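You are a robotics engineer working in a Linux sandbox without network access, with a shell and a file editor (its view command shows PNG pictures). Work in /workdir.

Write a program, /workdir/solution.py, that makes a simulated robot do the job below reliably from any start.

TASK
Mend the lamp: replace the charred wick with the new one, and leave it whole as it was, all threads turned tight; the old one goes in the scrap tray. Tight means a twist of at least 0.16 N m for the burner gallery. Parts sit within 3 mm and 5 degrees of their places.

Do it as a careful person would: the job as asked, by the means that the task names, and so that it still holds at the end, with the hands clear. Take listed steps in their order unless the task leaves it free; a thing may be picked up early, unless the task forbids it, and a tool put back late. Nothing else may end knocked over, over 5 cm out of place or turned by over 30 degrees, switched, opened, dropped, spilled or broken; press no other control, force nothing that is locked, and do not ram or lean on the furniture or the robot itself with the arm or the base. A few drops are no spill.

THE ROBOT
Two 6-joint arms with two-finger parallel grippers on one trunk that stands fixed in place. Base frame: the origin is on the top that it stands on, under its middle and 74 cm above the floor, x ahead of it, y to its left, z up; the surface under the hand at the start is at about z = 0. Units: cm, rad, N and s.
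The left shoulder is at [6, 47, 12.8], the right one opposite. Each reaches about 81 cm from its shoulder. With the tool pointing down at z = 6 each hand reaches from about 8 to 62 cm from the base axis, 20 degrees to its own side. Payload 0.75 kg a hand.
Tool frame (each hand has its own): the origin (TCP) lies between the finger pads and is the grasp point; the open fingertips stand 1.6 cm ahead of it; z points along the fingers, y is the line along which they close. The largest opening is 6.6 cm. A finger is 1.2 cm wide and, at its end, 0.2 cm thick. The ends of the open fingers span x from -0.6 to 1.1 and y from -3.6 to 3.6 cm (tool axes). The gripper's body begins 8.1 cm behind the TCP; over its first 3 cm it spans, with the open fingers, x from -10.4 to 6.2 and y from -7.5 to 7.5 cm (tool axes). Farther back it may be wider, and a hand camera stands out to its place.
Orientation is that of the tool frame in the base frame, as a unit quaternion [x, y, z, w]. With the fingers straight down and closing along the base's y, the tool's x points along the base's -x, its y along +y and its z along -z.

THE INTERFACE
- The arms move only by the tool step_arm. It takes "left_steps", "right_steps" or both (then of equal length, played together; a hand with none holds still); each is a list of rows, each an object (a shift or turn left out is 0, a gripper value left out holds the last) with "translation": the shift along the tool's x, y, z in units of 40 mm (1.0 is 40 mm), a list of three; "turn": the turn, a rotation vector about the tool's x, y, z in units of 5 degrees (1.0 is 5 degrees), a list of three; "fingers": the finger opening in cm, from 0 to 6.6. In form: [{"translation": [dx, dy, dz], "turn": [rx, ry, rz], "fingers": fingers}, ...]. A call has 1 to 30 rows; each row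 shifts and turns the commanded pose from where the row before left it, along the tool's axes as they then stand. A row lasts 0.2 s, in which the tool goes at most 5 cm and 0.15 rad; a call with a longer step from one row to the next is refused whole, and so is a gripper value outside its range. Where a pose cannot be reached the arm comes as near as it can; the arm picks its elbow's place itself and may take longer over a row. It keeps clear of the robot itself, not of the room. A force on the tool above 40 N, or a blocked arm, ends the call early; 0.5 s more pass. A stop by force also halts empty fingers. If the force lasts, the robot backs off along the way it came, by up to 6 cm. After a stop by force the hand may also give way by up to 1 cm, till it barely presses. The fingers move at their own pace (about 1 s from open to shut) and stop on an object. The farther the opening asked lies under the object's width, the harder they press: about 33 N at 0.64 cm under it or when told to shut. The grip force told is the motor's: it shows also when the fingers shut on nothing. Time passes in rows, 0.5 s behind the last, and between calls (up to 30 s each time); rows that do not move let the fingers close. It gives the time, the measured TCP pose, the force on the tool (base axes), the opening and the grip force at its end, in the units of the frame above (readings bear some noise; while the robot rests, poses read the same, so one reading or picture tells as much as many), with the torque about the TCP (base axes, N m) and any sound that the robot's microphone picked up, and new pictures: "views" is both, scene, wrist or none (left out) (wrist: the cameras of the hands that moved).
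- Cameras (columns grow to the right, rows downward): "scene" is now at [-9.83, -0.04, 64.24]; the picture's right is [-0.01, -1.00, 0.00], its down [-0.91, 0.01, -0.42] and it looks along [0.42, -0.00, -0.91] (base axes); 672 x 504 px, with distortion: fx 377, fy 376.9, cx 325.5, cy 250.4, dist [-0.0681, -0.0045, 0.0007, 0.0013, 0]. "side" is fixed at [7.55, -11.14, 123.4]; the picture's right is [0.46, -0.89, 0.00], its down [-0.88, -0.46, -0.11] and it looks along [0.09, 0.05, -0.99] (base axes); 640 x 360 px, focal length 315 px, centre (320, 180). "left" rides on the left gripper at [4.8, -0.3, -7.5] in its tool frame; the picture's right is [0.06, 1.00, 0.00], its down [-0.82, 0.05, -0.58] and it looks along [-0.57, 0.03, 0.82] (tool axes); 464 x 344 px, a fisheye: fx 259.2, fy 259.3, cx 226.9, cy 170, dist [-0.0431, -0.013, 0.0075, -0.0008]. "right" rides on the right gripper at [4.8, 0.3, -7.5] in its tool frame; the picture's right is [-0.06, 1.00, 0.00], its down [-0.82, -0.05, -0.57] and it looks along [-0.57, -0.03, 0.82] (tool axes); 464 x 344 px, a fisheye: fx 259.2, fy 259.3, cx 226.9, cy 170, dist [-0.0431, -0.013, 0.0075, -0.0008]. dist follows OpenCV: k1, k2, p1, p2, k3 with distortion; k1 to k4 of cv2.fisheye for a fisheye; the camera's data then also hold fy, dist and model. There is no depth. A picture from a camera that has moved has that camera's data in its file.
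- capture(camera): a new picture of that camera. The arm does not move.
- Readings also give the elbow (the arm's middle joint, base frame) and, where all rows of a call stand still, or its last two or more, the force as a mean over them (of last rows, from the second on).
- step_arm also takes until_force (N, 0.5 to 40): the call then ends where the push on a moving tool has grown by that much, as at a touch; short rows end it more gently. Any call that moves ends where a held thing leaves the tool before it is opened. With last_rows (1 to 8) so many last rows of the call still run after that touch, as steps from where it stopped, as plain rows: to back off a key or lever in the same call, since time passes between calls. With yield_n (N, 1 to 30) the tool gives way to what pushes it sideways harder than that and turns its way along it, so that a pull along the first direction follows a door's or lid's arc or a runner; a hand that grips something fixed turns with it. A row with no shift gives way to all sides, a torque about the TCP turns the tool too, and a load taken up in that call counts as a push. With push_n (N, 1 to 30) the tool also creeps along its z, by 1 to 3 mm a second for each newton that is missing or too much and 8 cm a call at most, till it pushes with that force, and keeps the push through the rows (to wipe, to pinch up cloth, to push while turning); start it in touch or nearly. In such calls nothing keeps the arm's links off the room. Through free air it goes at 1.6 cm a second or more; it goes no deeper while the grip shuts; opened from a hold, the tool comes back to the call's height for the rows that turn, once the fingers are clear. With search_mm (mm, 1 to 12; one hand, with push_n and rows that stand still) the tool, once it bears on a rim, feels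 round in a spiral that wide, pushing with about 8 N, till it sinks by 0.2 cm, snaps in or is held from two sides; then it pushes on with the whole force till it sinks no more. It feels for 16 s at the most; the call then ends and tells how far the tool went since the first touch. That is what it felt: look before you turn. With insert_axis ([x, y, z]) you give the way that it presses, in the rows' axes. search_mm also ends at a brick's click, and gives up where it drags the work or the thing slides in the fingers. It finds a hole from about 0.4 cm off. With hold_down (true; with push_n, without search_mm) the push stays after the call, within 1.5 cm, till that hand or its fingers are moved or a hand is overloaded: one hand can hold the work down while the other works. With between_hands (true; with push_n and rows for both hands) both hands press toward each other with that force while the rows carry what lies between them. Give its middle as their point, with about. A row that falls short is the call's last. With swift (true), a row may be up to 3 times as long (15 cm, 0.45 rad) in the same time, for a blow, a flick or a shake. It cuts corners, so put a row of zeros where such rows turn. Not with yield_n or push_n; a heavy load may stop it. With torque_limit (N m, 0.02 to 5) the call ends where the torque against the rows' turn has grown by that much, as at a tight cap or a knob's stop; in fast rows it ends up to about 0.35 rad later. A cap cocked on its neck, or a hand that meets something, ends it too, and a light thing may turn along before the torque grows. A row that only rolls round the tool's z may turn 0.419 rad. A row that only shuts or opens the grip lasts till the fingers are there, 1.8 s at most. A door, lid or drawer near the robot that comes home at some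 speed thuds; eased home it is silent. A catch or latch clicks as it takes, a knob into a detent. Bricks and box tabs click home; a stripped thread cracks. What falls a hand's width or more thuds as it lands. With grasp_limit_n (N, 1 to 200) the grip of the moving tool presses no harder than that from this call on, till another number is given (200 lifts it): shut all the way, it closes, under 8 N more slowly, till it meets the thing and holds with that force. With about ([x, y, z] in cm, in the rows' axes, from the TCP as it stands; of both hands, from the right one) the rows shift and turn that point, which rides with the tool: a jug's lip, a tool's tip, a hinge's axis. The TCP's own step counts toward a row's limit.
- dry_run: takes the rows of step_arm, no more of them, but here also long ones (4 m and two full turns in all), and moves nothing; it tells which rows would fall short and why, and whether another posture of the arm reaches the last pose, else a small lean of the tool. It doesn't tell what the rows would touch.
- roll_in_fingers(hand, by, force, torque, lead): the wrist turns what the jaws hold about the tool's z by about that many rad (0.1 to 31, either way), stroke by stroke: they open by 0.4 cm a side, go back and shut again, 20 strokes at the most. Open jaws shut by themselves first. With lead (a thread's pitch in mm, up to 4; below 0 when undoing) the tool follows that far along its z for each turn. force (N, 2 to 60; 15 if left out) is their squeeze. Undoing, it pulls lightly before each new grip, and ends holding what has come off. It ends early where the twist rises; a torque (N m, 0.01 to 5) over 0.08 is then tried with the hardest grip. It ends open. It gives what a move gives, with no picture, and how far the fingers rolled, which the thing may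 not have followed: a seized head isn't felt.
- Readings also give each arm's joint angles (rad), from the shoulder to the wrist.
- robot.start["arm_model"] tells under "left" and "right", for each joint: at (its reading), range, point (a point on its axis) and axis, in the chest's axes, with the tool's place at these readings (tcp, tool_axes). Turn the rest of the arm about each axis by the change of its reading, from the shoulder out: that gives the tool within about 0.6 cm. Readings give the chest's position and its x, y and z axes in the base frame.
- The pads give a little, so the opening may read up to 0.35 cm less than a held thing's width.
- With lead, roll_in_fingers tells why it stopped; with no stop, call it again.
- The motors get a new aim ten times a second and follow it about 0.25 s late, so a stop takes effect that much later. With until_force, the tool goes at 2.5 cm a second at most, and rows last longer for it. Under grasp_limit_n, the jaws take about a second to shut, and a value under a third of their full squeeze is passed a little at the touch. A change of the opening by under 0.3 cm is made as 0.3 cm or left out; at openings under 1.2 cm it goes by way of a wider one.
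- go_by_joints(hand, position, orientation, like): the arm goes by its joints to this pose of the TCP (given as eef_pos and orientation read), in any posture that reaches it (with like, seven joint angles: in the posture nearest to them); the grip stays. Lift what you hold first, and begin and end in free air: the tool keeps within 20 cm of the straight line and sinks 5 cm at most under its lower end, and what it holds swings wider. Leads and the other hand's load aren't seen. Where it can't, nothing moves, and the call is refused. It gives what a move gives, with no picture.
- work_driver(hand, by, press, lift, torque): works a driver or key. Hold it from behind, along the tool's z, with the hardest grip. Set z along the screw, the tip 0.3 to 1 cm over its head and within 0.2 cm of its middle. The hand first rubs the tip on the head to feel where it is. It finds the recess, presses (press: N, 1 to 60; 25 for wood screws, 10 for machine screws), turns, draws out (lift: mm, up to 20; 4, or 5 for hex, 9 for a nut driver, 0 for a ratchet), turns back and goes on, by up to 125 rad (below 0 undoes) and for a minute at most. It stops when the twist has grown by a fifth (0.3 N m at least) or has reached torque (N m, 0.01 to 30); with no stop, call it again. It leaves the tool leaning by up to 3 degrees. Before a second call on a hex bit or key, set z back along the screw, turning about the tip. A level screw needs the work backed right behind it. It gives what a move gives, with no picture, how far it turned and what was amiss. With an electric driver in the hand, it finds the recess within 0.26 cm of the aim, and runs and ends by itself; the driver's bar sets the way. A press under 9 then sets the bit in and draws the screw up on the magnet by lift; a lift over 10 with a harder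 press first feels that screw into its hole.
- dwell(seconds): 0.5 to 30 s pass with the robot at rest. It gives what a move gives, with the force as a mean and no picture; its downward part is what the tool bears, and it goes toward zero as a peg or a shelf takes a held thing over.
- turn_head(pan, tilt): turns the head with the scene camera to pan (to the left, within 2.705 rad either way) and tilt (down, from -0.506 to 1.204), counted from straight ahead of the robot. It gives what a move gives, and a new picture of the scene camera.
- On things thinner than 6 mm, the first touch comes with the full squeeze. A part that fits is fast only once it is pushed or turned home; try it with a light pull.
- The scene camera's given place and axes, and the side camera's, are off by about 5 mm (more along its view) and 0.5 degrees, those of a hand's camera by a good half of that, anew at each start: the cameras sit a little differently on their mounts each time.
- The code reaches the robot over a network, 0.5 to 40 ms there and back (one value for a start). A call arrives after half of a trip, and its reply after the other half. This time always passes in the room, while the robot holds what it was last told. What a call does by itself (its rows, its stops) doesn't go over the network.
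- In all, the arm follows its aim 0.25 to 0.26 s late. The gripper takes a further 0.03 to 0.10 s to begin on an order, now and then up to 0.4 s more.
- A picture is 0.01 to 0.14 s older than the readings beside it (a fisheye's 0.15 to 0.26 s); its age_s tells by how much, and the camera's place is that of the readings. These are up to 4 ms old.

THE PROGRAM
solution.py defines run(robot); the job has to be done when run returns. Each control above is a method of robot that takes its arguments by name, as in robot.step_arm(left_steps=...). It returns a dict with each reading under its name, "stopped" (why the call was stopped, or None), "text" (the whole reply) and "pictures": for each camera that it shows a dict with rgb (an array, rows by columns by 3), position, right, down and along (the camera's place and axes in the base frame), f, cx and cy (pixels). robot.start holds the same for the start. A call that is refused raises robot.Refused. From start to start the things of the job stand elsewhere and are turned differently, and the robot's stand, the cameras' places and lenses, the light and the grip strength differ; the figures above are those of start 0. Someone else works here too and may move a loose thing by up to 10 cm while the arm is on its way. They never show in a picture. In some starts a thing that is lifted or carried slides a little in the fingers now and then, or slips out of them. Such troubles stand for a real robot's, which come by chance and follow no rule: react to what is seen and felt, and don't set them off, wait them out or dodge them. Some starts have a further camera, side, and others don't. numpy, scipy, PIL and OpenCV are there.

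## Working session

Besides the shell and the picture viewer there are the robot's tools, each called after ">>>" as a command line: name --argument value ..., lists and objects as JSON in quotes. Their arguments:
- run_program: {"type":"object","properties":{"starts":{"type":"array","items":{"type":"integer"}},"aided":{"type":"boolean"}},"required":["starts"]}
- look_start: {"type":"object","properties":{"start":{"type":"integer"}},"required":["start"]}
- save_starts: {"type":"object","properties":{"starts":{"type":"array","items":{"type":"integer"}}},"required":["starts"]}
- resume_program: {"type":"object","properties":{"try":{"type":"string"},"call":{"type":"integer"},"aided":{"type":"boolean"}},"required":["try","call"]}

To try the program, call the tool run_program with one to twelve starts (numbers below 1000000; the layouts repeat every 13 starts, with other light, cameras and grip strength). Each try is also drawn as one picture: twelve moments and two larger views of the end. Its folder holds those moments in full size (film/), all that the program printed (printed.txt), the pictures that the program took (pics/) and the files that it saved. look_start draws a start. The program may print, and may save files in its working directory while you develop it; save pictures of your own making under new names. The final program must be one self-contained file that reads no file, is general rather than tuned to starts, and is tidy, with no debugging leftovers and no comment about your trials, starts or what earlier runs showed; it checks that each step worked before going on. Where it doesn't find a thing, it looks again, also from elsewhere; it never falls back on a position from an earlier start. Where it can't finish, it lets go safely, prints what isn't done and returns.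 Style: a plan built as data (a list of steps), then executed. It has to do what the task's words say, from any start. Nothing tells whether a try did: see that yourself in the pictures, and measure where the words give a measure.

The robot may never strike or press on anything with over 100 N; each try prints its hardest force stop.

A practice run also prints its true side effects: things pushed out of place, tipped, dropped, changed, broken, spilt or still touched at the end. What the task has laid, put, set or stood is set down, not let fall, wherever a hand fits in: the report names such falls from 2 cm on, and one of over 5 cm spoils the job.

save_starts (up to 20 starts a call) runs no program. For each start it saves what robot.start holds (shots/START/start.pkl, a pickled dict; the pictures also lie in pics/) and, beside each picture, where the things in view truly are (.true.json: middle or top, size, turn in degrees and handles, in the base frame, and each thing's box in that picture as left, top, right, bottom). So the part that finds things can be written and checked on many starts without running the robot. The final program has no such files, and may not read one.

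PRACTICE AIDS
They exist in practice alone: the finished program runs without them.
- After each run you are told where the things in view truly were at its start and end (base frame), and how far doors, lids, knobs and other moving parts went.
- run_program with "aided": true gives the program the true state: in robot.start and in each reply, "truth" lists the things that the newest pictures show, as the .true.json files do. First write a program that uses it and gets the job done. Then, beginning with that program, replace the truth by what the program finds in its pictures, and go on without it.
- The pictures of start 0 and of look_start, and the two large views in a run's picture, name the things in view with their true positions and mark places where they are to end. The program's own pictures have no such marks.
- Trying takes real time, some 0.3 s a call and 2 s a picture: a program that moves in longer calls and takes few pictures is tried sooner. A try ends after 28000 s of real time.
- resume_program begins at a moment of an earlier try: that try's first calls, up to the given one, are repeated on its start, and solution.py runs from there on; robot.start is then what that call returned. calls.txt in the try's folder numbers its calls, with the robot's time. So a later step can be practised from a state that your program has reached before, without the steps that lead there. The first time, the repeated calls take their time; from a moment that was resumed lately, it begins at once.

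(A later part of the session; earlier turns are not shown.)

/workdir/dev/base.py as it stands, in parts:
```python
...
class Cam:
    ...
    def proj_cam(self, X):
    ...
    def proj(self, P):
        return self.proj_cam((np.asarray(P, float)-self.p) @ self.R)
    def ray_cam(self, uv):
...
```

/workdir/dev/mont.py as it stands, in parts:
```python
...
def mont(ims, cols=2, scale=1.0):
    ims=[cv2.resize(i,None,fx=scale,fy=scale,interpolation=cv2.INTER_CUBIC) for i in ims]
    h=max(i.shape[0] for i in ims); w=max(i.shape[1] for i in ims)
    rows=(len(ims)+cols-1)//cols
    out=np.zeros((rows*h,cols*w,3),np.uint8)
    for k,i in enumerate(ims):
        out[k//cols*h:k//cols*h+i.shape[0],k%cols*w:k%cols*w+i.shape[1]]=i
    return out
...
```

View /workdir/view/a.png

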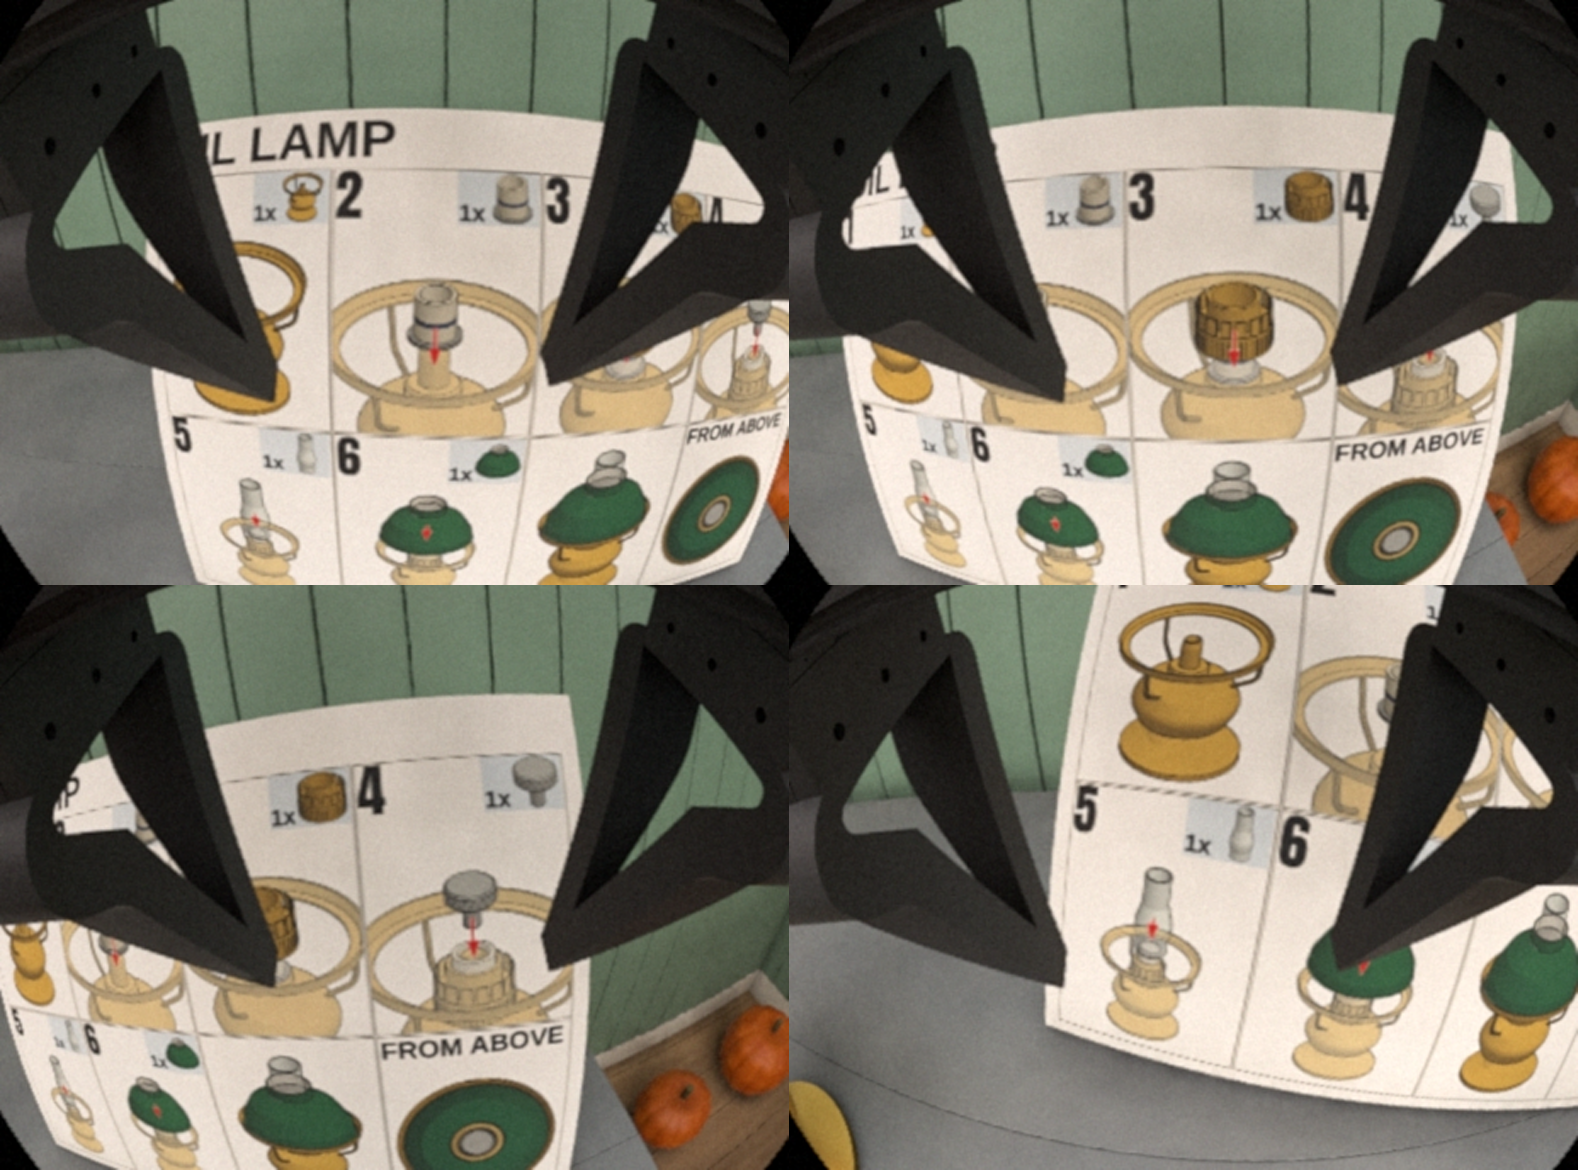

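View /workdir/view/b.png

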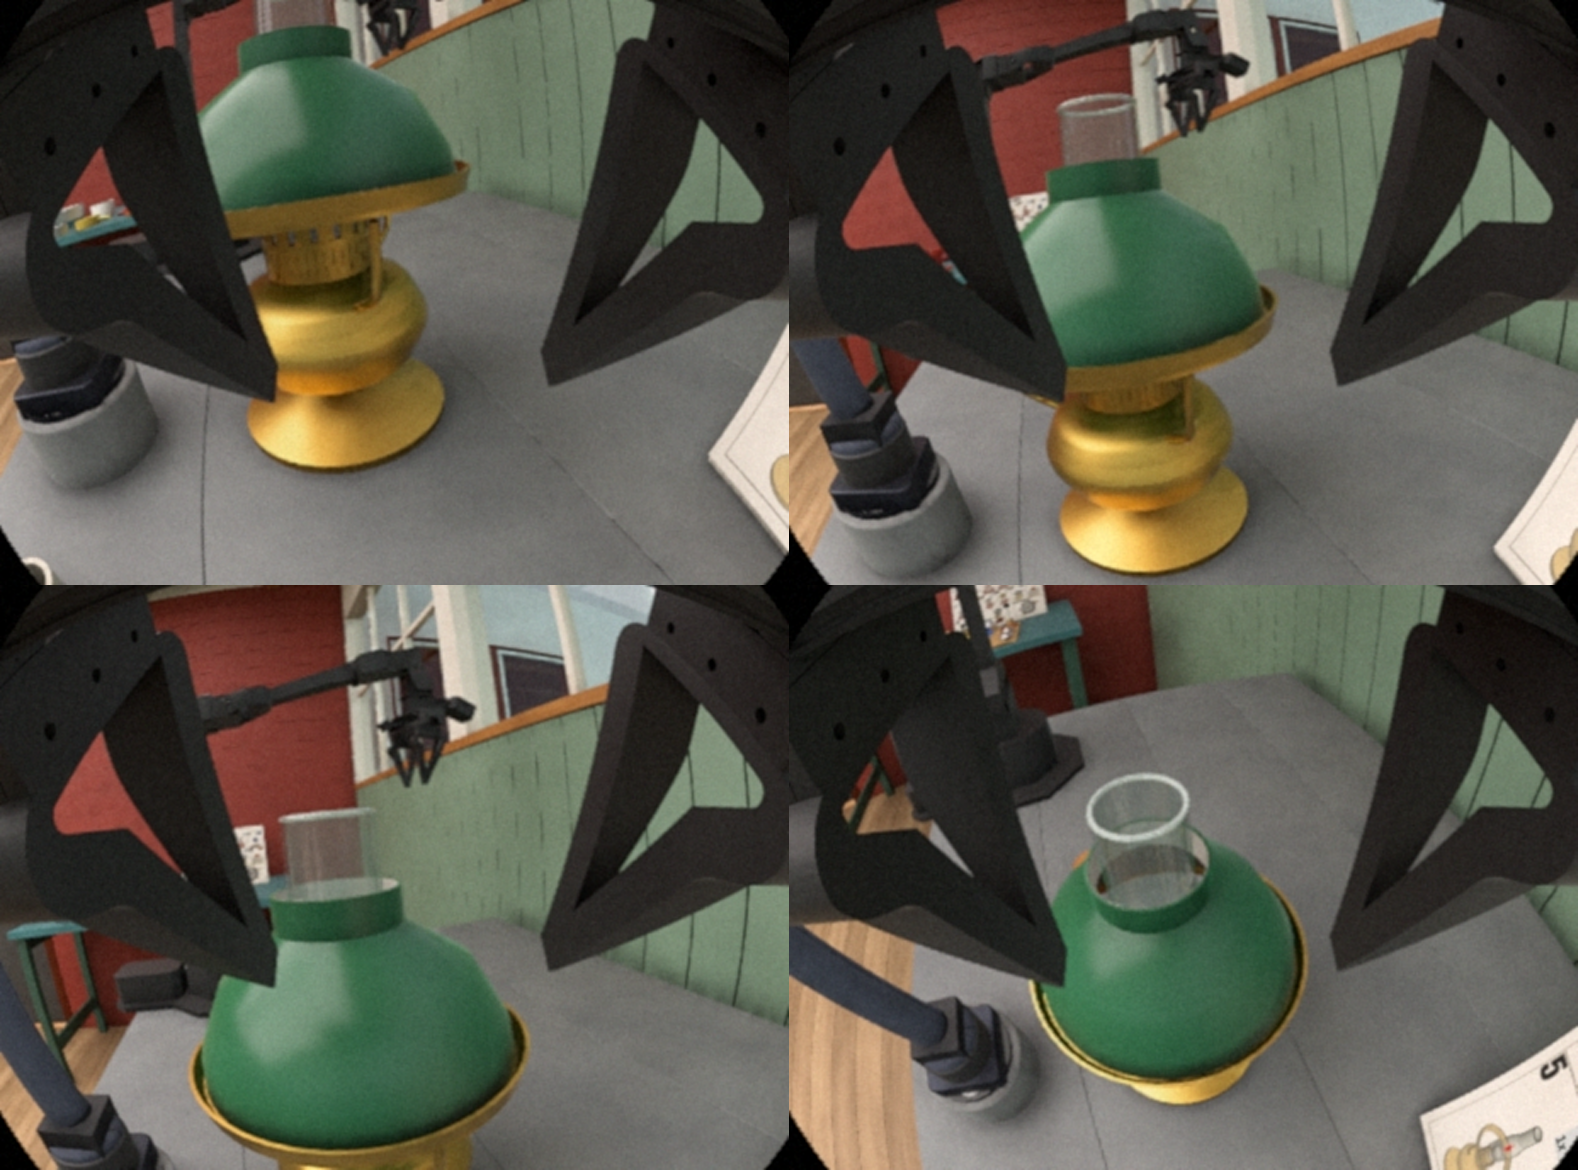

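View /workdir/view/c.png

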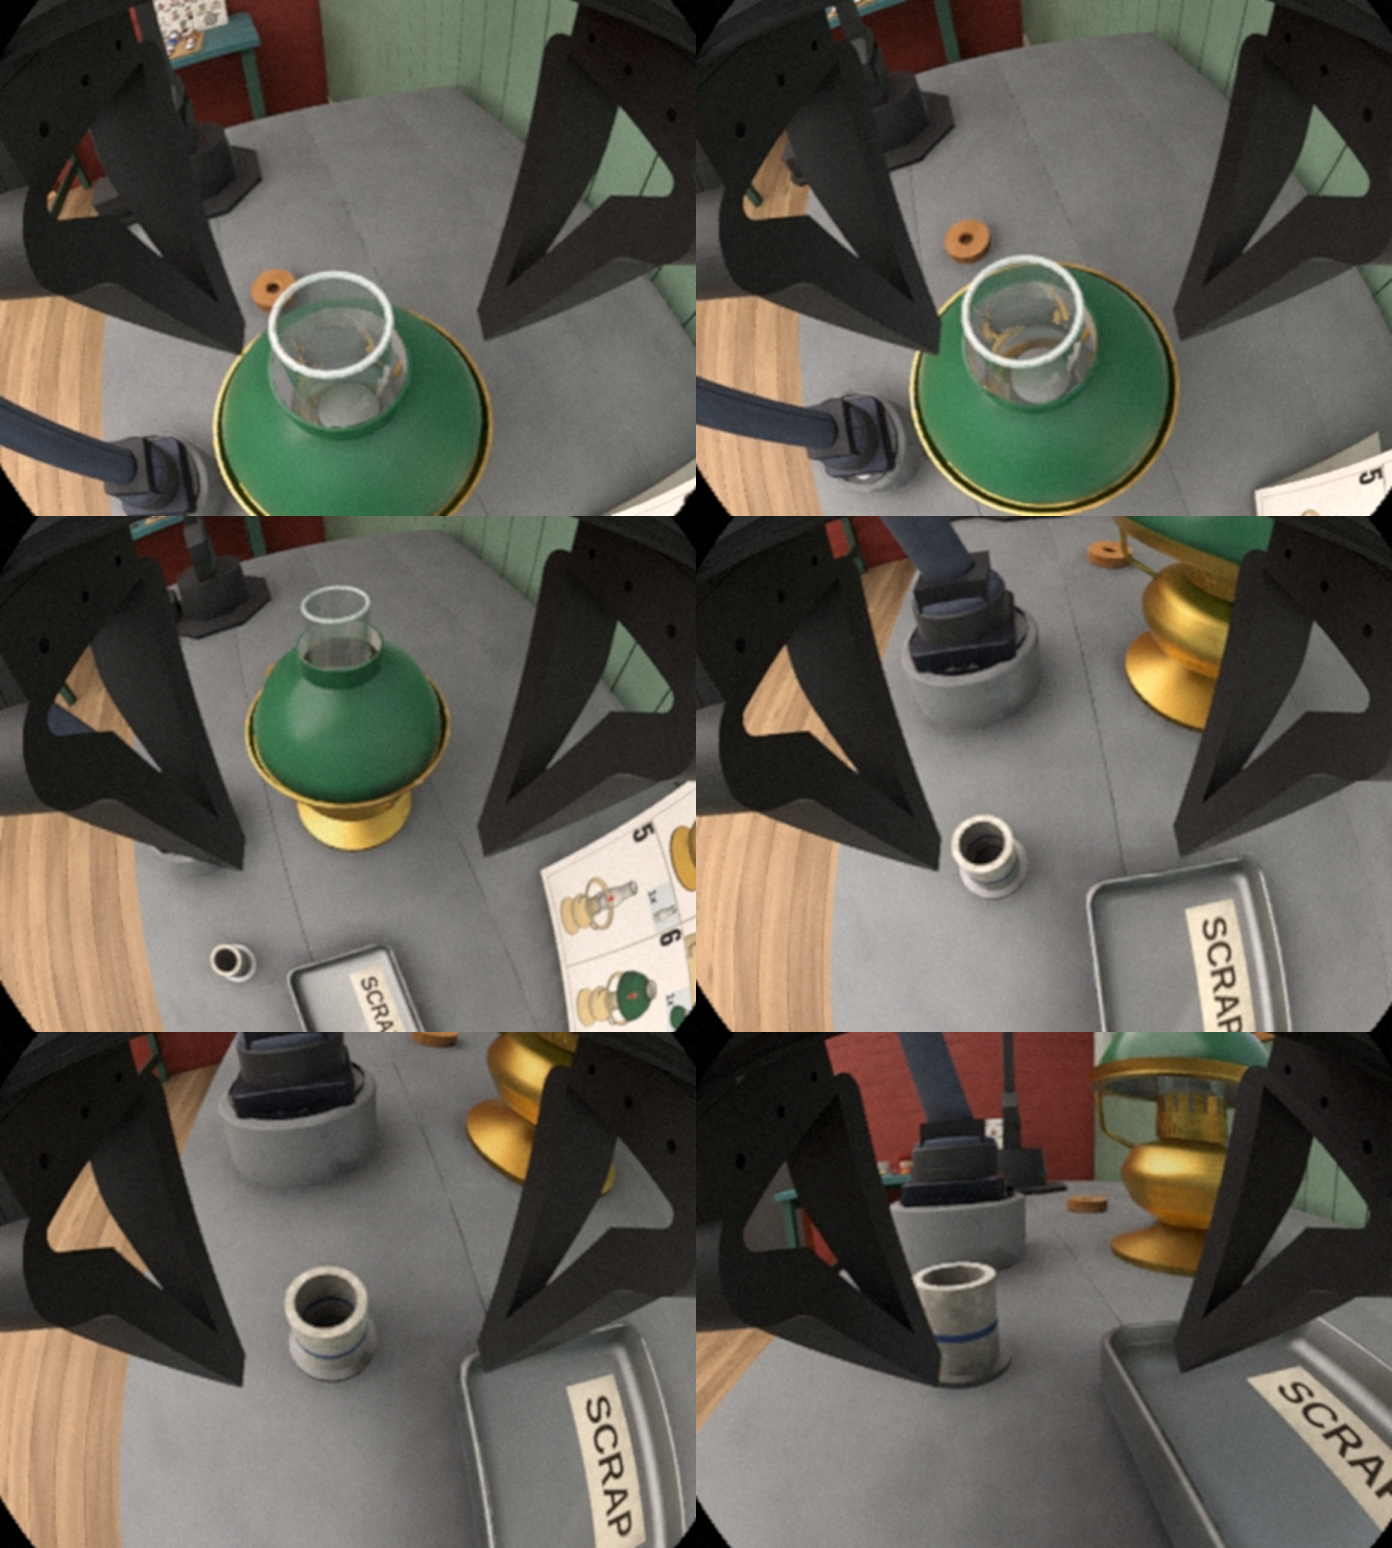

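```bash
cd /workdir; cat > dev/look1.py <<'EOF'
import sys; sys.path.insert(0,'dev')
from base import *; from mont import *
L=pickle.load(open('runs/003_start0/log.pkl','rb'))
def circ(c,r,n=90):
    a=np.linspace(0,2*np.pi,n); return np.c_[c[0]+r*np.cos(a),c[1]+r*np.sin(a),np.full(n,c[2])]
out=[]
for i in [5,7,8,9,10,11]:
    tag,r=L[i]; cam=Cam(r['pictures']['right']); S=1.5
    im=cv2.resize(cam.rgb[...,::-1],None,fx=S,fy=S,interpolation=cv2.INTER_CUBIC)
    for rr,z in [(8.25,14),(2.75,21.4),(2.1,24.7),(5.5,0)]:
        uv=(cam.proj(circ((17.8,-1.2,z),rr))+.5)*S-.5
        cv2.polylines(im,[np.round(uv*16).astype(np.int32)],False,(0,0,255),1,cv2.LINE_AA,4)
    out.append(im[::-1,::-1])
cv2.imwrite('view/a.png',mont(out,2))
w=[L[13][1]['pictures']['right']['rgb'][::-1,::-1,::-1][130:250,160:280],L[14][1]['pictures']['right']['rgb'][::-1,::-1,::-1][130:250,120:240],L[5][1]['pictures']['right']['rgb'][::-1,::-1,::-1][90:210,130:250],L[14][1]['pictures']['right']['rgb'][::-1,::-1,::-1][0:120,250:370]]
cv2.imwrite('view/b.png',mont(w,2,5))
EOF
python3 dev/look1.py
```

```text
(no output)
```

View /workdir/view/a.png

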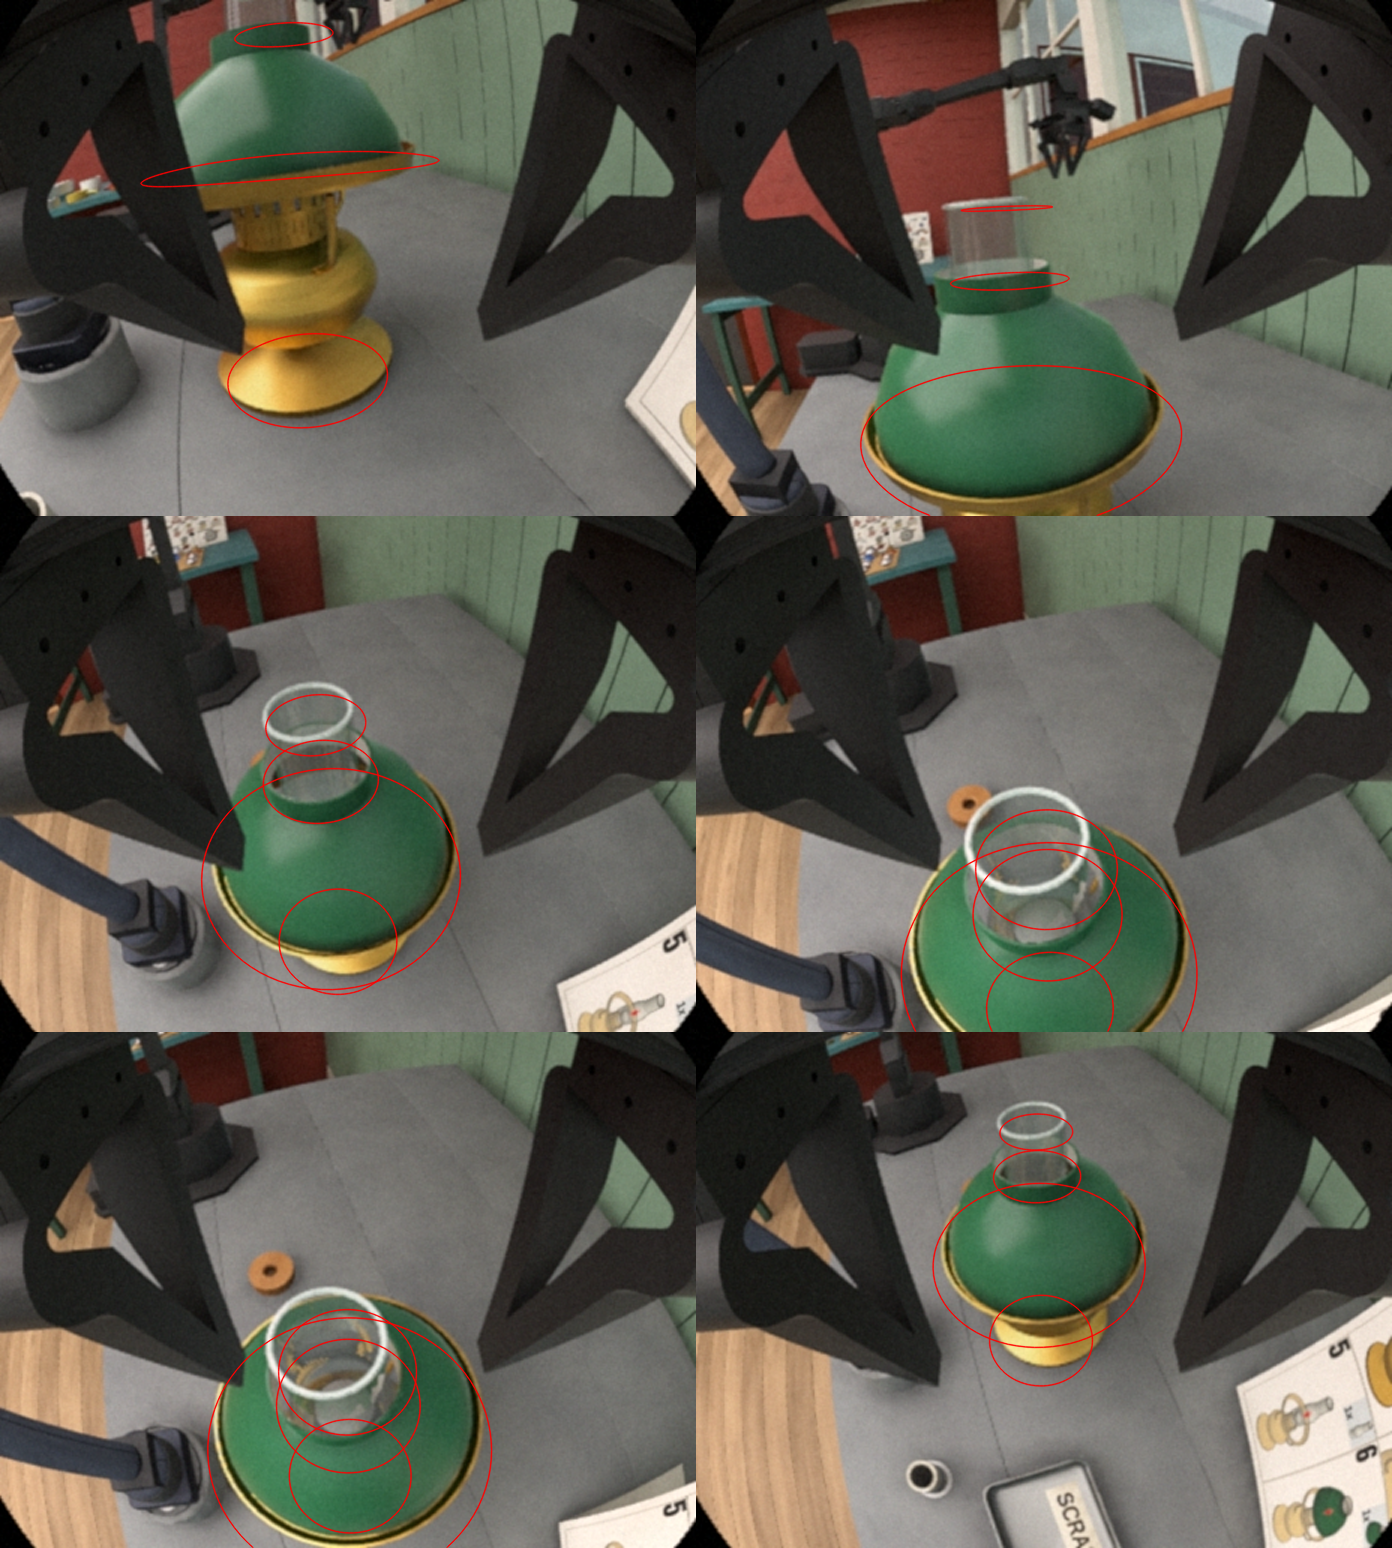

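View /workdir/view/b.png

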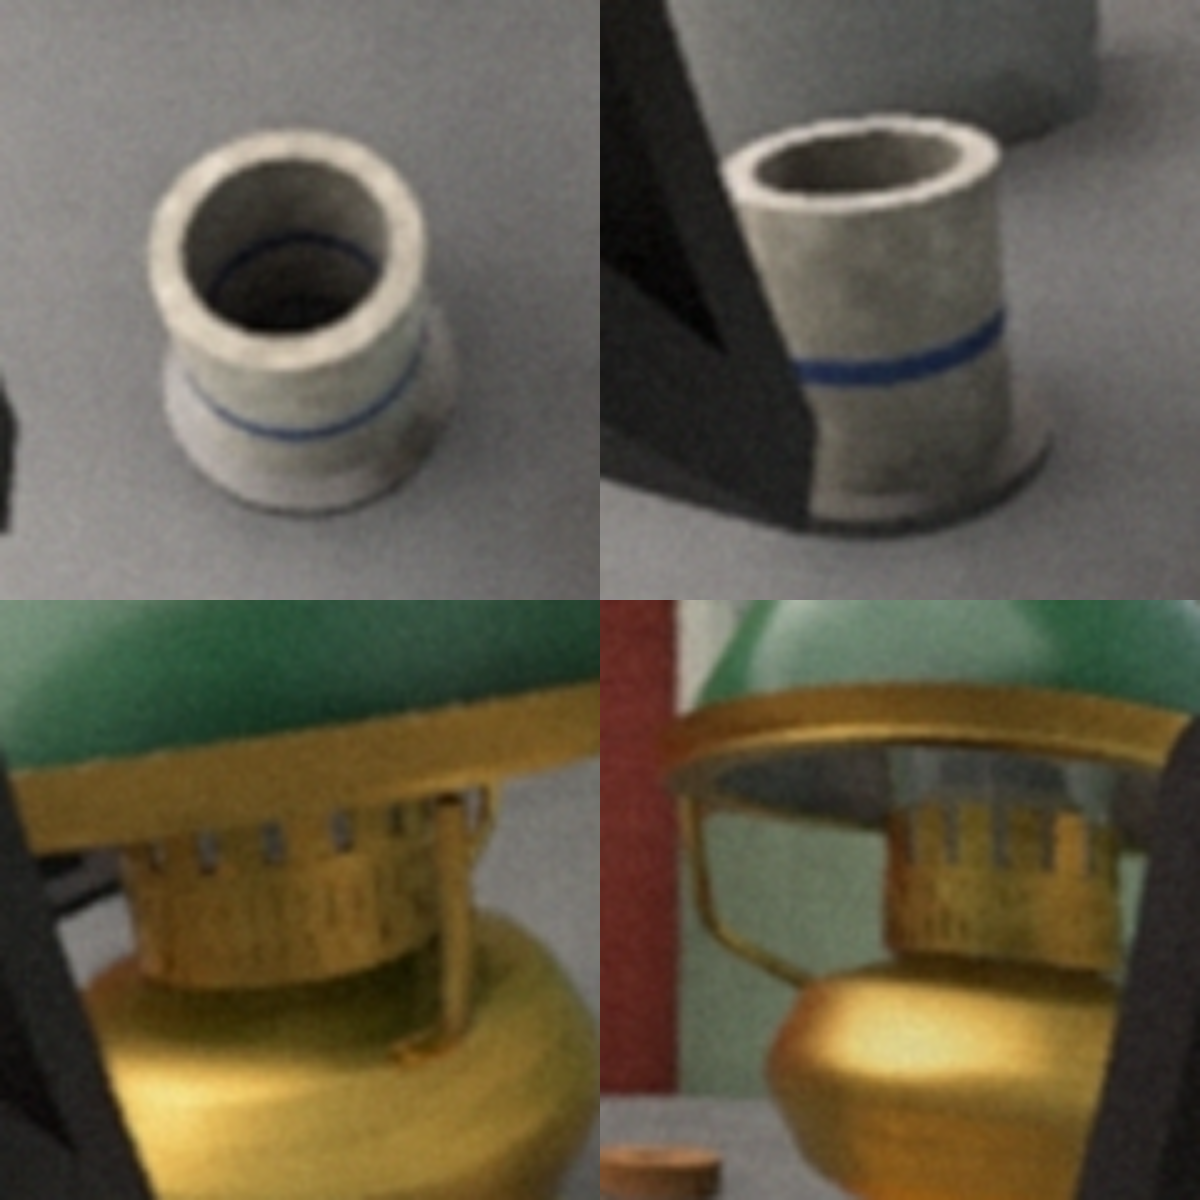

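```bash
cd /workdir; cat > dev/fit.py <<'EOF'
from base import *
from scipy.ndimage import map_coordinates

# material -> colour weights (R, G, B): an edge between two materials is sought in the difference of their weights
MAT = {'none': (0, 0, 0), 'brass': (1, 0, -1), 'green': (-1, 1, 0), 'white': (.33, .33, .33), 'dark': (-.33, -.33, -.33),
       'wood': (1, 0, -1), 'blue': (-1, 0, 1), 'any': (0, 0, 0), 'grey': (0, 0, 0)}
NAMES = list(MAT); WEIGHT = np.array([MAT[n] for n in NAMES], float); ANY = NAMES.index('any')

class Shape:
    def __init__(self, *profiles):
        seg = []
        for prof in profiles:
            m = None
            for a, b in zip(prof[:-1], prof[1:]):
                m = a[2] if len(a) > 2 else m
                seg.append((a[0], a[1], b[0], b[1] + (1e-3 if abs(b[1]-a[1]) < 1e-3 else 0), NAMES.index(m)))
        self.seg = np.array(seg)
        self.vert = np.unique(np.array([p[:2] for prof in profiles for p in prof if p[0] > 0.05], float), axis=0)
    def cast(self, o, d):
        r0, z0, r1, z1, m = self.seg.T
        b = (r1-r0)/(z1-z0); a = r0+b*(o[2]-z0)
        A = (d[:, 0]**2+d[:, 1]**2)[:, None]-(d[:, 2:3]*b)**2
        B = (d[:, :2] @ o[:2])[:, None]-d[:, 2:3]*a*b
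        D = B*B-A*(o[:2] @ o[:2]-a*a)
        s = np.sqrt(np.maximum(D, 0)); A = np.where(np.abs(A) < 1e-12, 1e-12, A)
        best = np.full(A.shape, np.inf)
        for t in ((-B-s)/A, (-B+s)/A):
            u = (o[2]+t*d[:, 2:3]-z0)/(z1-z0)
            best = np.minimum(best, np.where((D > 0) & (u >= 0) & (u <= 1) & (t > 0), t, np.inf))
        k = best.argmin(1); t = best[np.arange(len(d)), k]
        return t, np.where(np.isfinite(t), m[k], 0).astype(int)
    def curves(self, o, f, gap=4.0):
        P, T, ID = [], [], []
        for i, (r, z) in enumerate(self.vert):
            n = int(np.clip(2*np.pi*r*f/np.linalg.norm(o-[0, 0, z])/gap, 16, 200))
            a = np.arange(n)*2*np.pi/n
            P.append(np.c_[r*np.cos(a), r*np.sin(a), np.full(n, z)]); T.append(np.c_[-np.sin(a), np.cos(a), np.zeros(n)]); ID.append(np.full(n, i))
        rho, phi = np.hypot(o[0], o[1]), np.arctan2(o[1], o[0])
        for j, (r0, z0, r1, z1, m) in enumerate(self.seg):
            c = (r0+(r1-r0)/(z1-z0)*(o[2]-z0))/max(rho, 1e-6)
            if abs(c) < 1:
                for a in (phi+np.arccos(c), phi-np.arccos(c)):
                    e = np.array([[r0*np.cos(a), r0*np.sin(a), z0], [r1*np.cos(a), r1*np.sin(a), z1]])
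                    v = e[1]-e[0]; w = e[0]-o
                    n = int(np.linalg.norm(np.cross(v, w))*f/(w @ w)/gap+0.5)
                    if n:
                        P.append(e[0]+((np.arange(n)+.5)/n)[:, None]*v); T.append(np.tile(v/np.linalg.norm(v), (n, 1))); ID.append(np.full(n, -1-j))
        return np.vstack(P), np.vstack(T), np.concatenate(ID)

def frame_of(axis):
    z = axis/np.linalg.norm(axis)
    x = np.cross([0, 1, 0] if abs(z[1]) < .9 else [1, 0, 0], z); x /= np.linalg.norm(x)
    return np.c_[x, np.cross(z, x), z]

def outline(cam, shape, t, R, others=(), gap=4.0):
    """visible material edges of shape at (t, R) in the camera frame"""
    o = -R.T @ t
    P, T, ID = shape.curves(o, cam.f[0], gap)
    X = P @ R.T+t
    uv = cam.proj_cam(X); tan = cam.proj_cam(X+0.01*T @ R.T)-uv
    h, w = cam.rgb.shape[:2]
    ln = np.linalg.norm(tan, axis=1)
    ok = (X[:, 2] > 1) & (uv[:, 0] > 3) & (uv[:, 0] < w-4) & (uv[:, 1] > 3) & (uv[:, 1] < h-4) & (ln > 1e-6)
    P, X, uv, ID = P[ok], X[ok], uv[ok], ID[ok]
    n = tan[ok][:, ::-1]*[1, -1]/ln[ok, None]
    dist = np.linalg.norm(X, axis=1)
    ok = shape.cast(o, (X/dist[:, None]) @ R)[0] > dist-0.15
    P, X, uv, ID, n, dist = P[ok], X[ok], uv[ok], ID[ok], n[ok], dist[ok]
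    lab = []; hid = np.zeros(len(P), bool)
    for s in (-0.4, 0.4):
        d = cam.ray_cam(uv+s*n)
        tt, m = shape.cast(o, d @ R)
        for sh, t2, R2 in others:
            t3, m3 = sh.cast(-R2.T @ t2, d @ R2)
            hid |= t3 < dist-0.1
            m = np.where(t3 < tt, m3, m); tt = np.minimum(tt, t3)
        lab.append(m)
    wgt = WEIGHT[lab[1]]-WEIGHT[lab[0]]
    ok = (np.abs(wgt).sum(1) > .1) & ~hid & (lab[0] != ANY) & (lab[1] != ANY)
    mask = getattr(cam, 'mask', None)
    if mask is not None:
        ok &= ~mask[np.round(uv[:, 1]).astype(int), np.round(uv[:, 0]).astype(int)]
    wgt = wgt[ok]
    return dict(P=P[ok], uv=uv[ok], n=n[ok], w=wgt/np.linalg.norm(wgt, axis=1)[:, None], id=ID[ok])

def seek(cam, e, reach, floor=2.0):
    """offset along each normal to the best edge, and its strength"""
    if not hasattr(cam, 'img'): cam.img = cv2.GaussianBlur(cam.rgb.astype(np.float32), (0, 0), 0.6)
    s = np.arange(-reach-1, reach+1.01, 0.5)
    tang = e['n'][:, ::-1]*[1, -1]
    prof = 0
    for k in (-1.2, 0, 1.2):
        g = (e['uv']+k*tang)[:, None, :]+s[None, :, None]*e['n'][:, None, :]
        prof = prof+cv2.remap(cam.img, g[..., 0].astype(np.float32), g[..., 1].astype(np.float32), cv2.INTER_CUBIC, borderMode=cv2.BORDER_REPLICATE)/3
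    v = np.einsum('nsc,nc->ns', prof, e['w'])
    g = v[:, 2:]-v[:, :-2]; s = s[1:-1]
    peak = (g[:, 1:-1] >= g[:, :-2]) & (g[:, 1:-1] > g[:, 2:]) & (g[:, 1:-1] > floor)
    sc = np.where(peak, np.sqrt(np.maximum(g[:, 1:-1], 0))*np.exp(-0.5*(s[1:-1]/(0.7*reach))**2), 0)
    k = sc.argmax(1)+1; i = np.arange(len(k))
    a, b, c = g[i, k-1], g[i, k], g[i, k+1]
    off = s[k]+0.25*(a-c)/np.minimum(a-2*b+c, -1e-6)
    good = sc.max(1) > 0
    return np.where(good, off, 0), np.where(good, b, 0)

def coarse(cam, shape, t, R, span, others=(), depths=(1.0,)):
    """turn the view to the image shift at which the outline meets most edges"""
    img = cv2.GaussianBlur(cam.rgb.astype(np.float32), (0, 0), 1.5)
    gx = cv2.Sobel(img, cv2.CV_32F, 1, 0)/8; gy = cv2.Sobel(img, cv2.CV_32F, 0, 1)/8
    if getattr(cam, 'mask', None) is not None: gx[cam.mask] = 0; gy[cam.mask] = 0
    h, w = img.shape[:2]; best = (-1e9,)
    sh = np.stack(np.meshgrid(*[np.arange(-span, span+1, 2)]*2), -1).reshape(-1, 2)
    e0 = outline(cam, shape, t, R, others, gap=8)
    if len(e0['P']) < 5: return t, R, 0
    mid = e0['P'].mean(0) @ R.T+t
    for k in depths:
        tk = t+(k-1)*mid
        X = e0['P'] @ R.T+tk
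        uv = cam.proj_cam(X)
        q = np.round(uv[None]+sh[:, None]).astype(int)
        u, v = np.clip(q[..., 0], 0, w-1), np.clip(q[..., 1], 0, h-1)
        g = np.einsum('snc,nc->sn', gx[v, u], e0['w']*e0['n'][:, :1])+np.einsum('snc,nc->sn', gy[v, u], e0['w']*e0['n'][:, 1:])
        sc = np.clip(g, -2, 6).mean(1)
        if sc.max() > best[0]: best = (sc.max(), tk, sh[sc.argmax()], k*mid)
    sc, tk, d, m = best
    a = m/np.linalg.norm(m); b = cam.ray_cam(cam.proj_cam(m)+d)
    Q = Rot.from_rotvec(np.cross(a, b)).as_matrix()
    return Q @ tk, Q @ R, sc

def refine(cam, shape, t, R, reaches=(8, 6, 4, 3, 2, 2), others=(), sig_t=2.0, sig_r=0.1, pivot=None):
    t0, R0 = t.copy(), R.copy()
    pv = np.array([0, 0, shape.vert[:, 1].mean() if pivot is None else pivot])
    for reach in reaches:
        e = outline(cam, shape, t, R, others)
        if len(e['P']) < 8: return t, R, dict(n=0, share=0, rms=9, cov=np.eye(5)*1e3, e=e, off=np.zeros(len(e['P'])), w=np.zeros(len(e['P'])))
        off, g = seek(cam, e, reach)
        tgt = e['uv']+off[:, None]*e['n']
        for it in range(4):
            Y = (e['P']-pv) @ R.T; X = Y+t+R @ pv
            uv = cam.proj_cam(X); res = ((tgt-uv)*e['n']).sum(1)
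            G = np.stack([((cam.proj_cam(X+1e-3*a)-uv)*e['n']).sum(1)*1e3 for a in np.eye(3)], 1)
            J = np.c_[G, np.cross(Y, G) @ R[:, :2]]
            c = max(0.5, reach/(2+it))
            w = np.minimum(g/8, 1)/(1+(res/c)**2)**2
            prior = np.r_[[1/sig_t**2]*3, [1/sig_r**2]*2]
            dev = np.r_[t0+R0 @ pv-t-R @ pv, np.cross(R[:, 2], R0[:, 2]) @ R[:, :2]]
            H = (J.T*w) @ J+np.diag(prior)
            dx = np.linalg.solve(H, (J.T*w) @ res+prior*dev)
            Rn = Rot.from_rotvec(R[:, :2] @ dx[3:]).as_matrix() @ R
            t = t+R @ pv+dx[:3]-Rn @ pv; R = Rn
    inl = (g > 0) & (np.abs(res) < 1.0)
    return t, R, dict(n=int(inl.sum()), share=inl.mean(), rms=float(np.sqrt(np.mean(res[inl]**2))) if inl.any() else 9, cov=np.linalg.inv(H), e=e, off=off, res=res, w=w, g=g, tgt=tgt)

def draw(cam, infos, S=2.0, flip=True, crop=None):
    im = cv2.resize(cam.rgb[..., ::-1], None, fx=S, fy=S, interpolation=cv2.INTER_CUBIC)
    for info in infos:
        e = info.get('e', info)
        good = (info['g'] > 0) & (np.abs(info['res']) < 1) if 'res' in info else np.ones(len(e['uv']), bool)
        for p, k in zip(e['uv'], good):
            cv2.circle(im, tuple(np.round(((p+.5)*S-.5)*16).astype(int)), 14, (255, 0, 255) if k else (0, 0, 255), -1, cv2.LINE_AA, 4)
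    if crop is not None:
        x0, y0, x1, y1 = [int(v*S) for v in crop]; im = im[max(y0,0):y1, max(x0,0):x1]
    return im[::-1, ::-1].copy() if flip else im

def in_cam(cam, p, R=np.eye(3)):
    return cam.R.T @ (np.asarray(p, float)-cam.p), cam.R.T @ R
EOF
cat > dev/look2.py <<'EOF'
import sys; sys.path.insert(0,'dev')
from fit import *; from mont import *
L=pickle.load(open('runs/003_start0/log.pkl','rb'))
stack=np.array([r['pictures']['right']['rgb'] for _,r in L]).astype(float)
mx=np.percentile(stack.max(3),90,axis=0)
mask=cv2.dilate(cv2.morphologyEx((mx<75).astype(np.uint8),cv2.MORPH_OPEN,np.ones((3,3))),np.ones((7,7)))>0
np.save('dev/mask0.npy',mask)
cv2.imwrite('view/b.png',cv2.resize(np.clip(np.median(stack,0)*3,0,255).astype(np.uint8)[...,::-1],None,fx=3,fy=3,interpolation=cv2.INTER_CUBIC))
BASE=[(0,0,'brass'),(5.8,0),(5.8,.3),(2.2,2.4),(2.2,3.2),(4.8,4.8),(5.5,6.6),(4.9,8.2),(2.2,9.2),(0,9.2)]
RING=[(7.0,13.0,'brass'),(8.1,13.0),(8.1,14),(7.9,14),(7.9,13.2),(7,13.2),(7,13)]
SHADE=[(7.5,13.2,'green'),(7.2,15.5),(5.6,18.2),(2.75,20.0),(2.75,21.4,'any'),(2.55,21.4),(2.55,20.0),(0,20)]
RIM=[(2.05,24.7,'white'),(1.85,24.7),(1.85,24.5),(2.05,24.5),(2.05,24.7)]
sh=Shape(BASE,RING,SHADE,RIM)
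out=[]
for i in [5,6,7,8,9,10,11]:
    tag,r=L[i]; cam=Cam(r['pictures']['right']); cam.mask=mask
    t,R=in_cam(cam,(17.8,-1.2,0))
    t0=time.time()
    t,R,sc=coarse(cam,sh,t,R,40,depths=(.95,1,1.05))
    t,R,info=refine(cam,sh,t,R,(12,10,8,6,4,3,2,2))
    print(i,round(sc,2),info['n'],round(info['share'],2),round(info['rms'],2),'axis',cam.R@R[:,2]*57.3,'foot',cam.p+cam.R@t,'top',cam.p+cam.R@(t+R[:,2]*24.7),round(time.time()-t0,2))
    out.append(draw(cam,[info],2,crop=(80,0,384,344)))
cv2.imwrite('view/a.png',mont(out[:6],3))
EOF
python3 dev/look2.py
```

```text
5 2.66 148 0.55 0.48 axis [-3.42 -1.89 57.17] foot [17.65  0.22  0.35] top [16.17 -0.59 24.99] 0.12
6 2.8 170 0.55 0.37 axis [-3.68 -1.47 57.16] foot [18.25  0.16  0.46] top [16.67 -0.48 25.1 ] 0.12
7 3.43 161 0.59 0.37 axis [-3.78 -1.65 57.15] foot [18.58  0.6   0.54] top [16.95 -0.11 25.18] 0.1
8 3.64 174 0.66 0.44 axis [-4.66 -1.6  57.09] foot [19.72  0.84 -0.05] top [17.71  0.15 24.56] 0.1
9 3.45 175 0.65 0.46 axis [-3.84 -1.44 57.15] foot [19.22  0.88 -0.28] top [17.56  0.26 24.35] 0.1
10 2.96 174 0.57 0.36 axis [-3.9  -3.53 57.06] foot [19.13  1.46 -0.08] top [17.45 -0.06 24.52] 0.1
11 3.74 179 0.7 0.45 axis [-4.45 -1.46 57.11] foot [19.81  0.86  0.21] top [17.89  0.23 24.83] 0.1
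```

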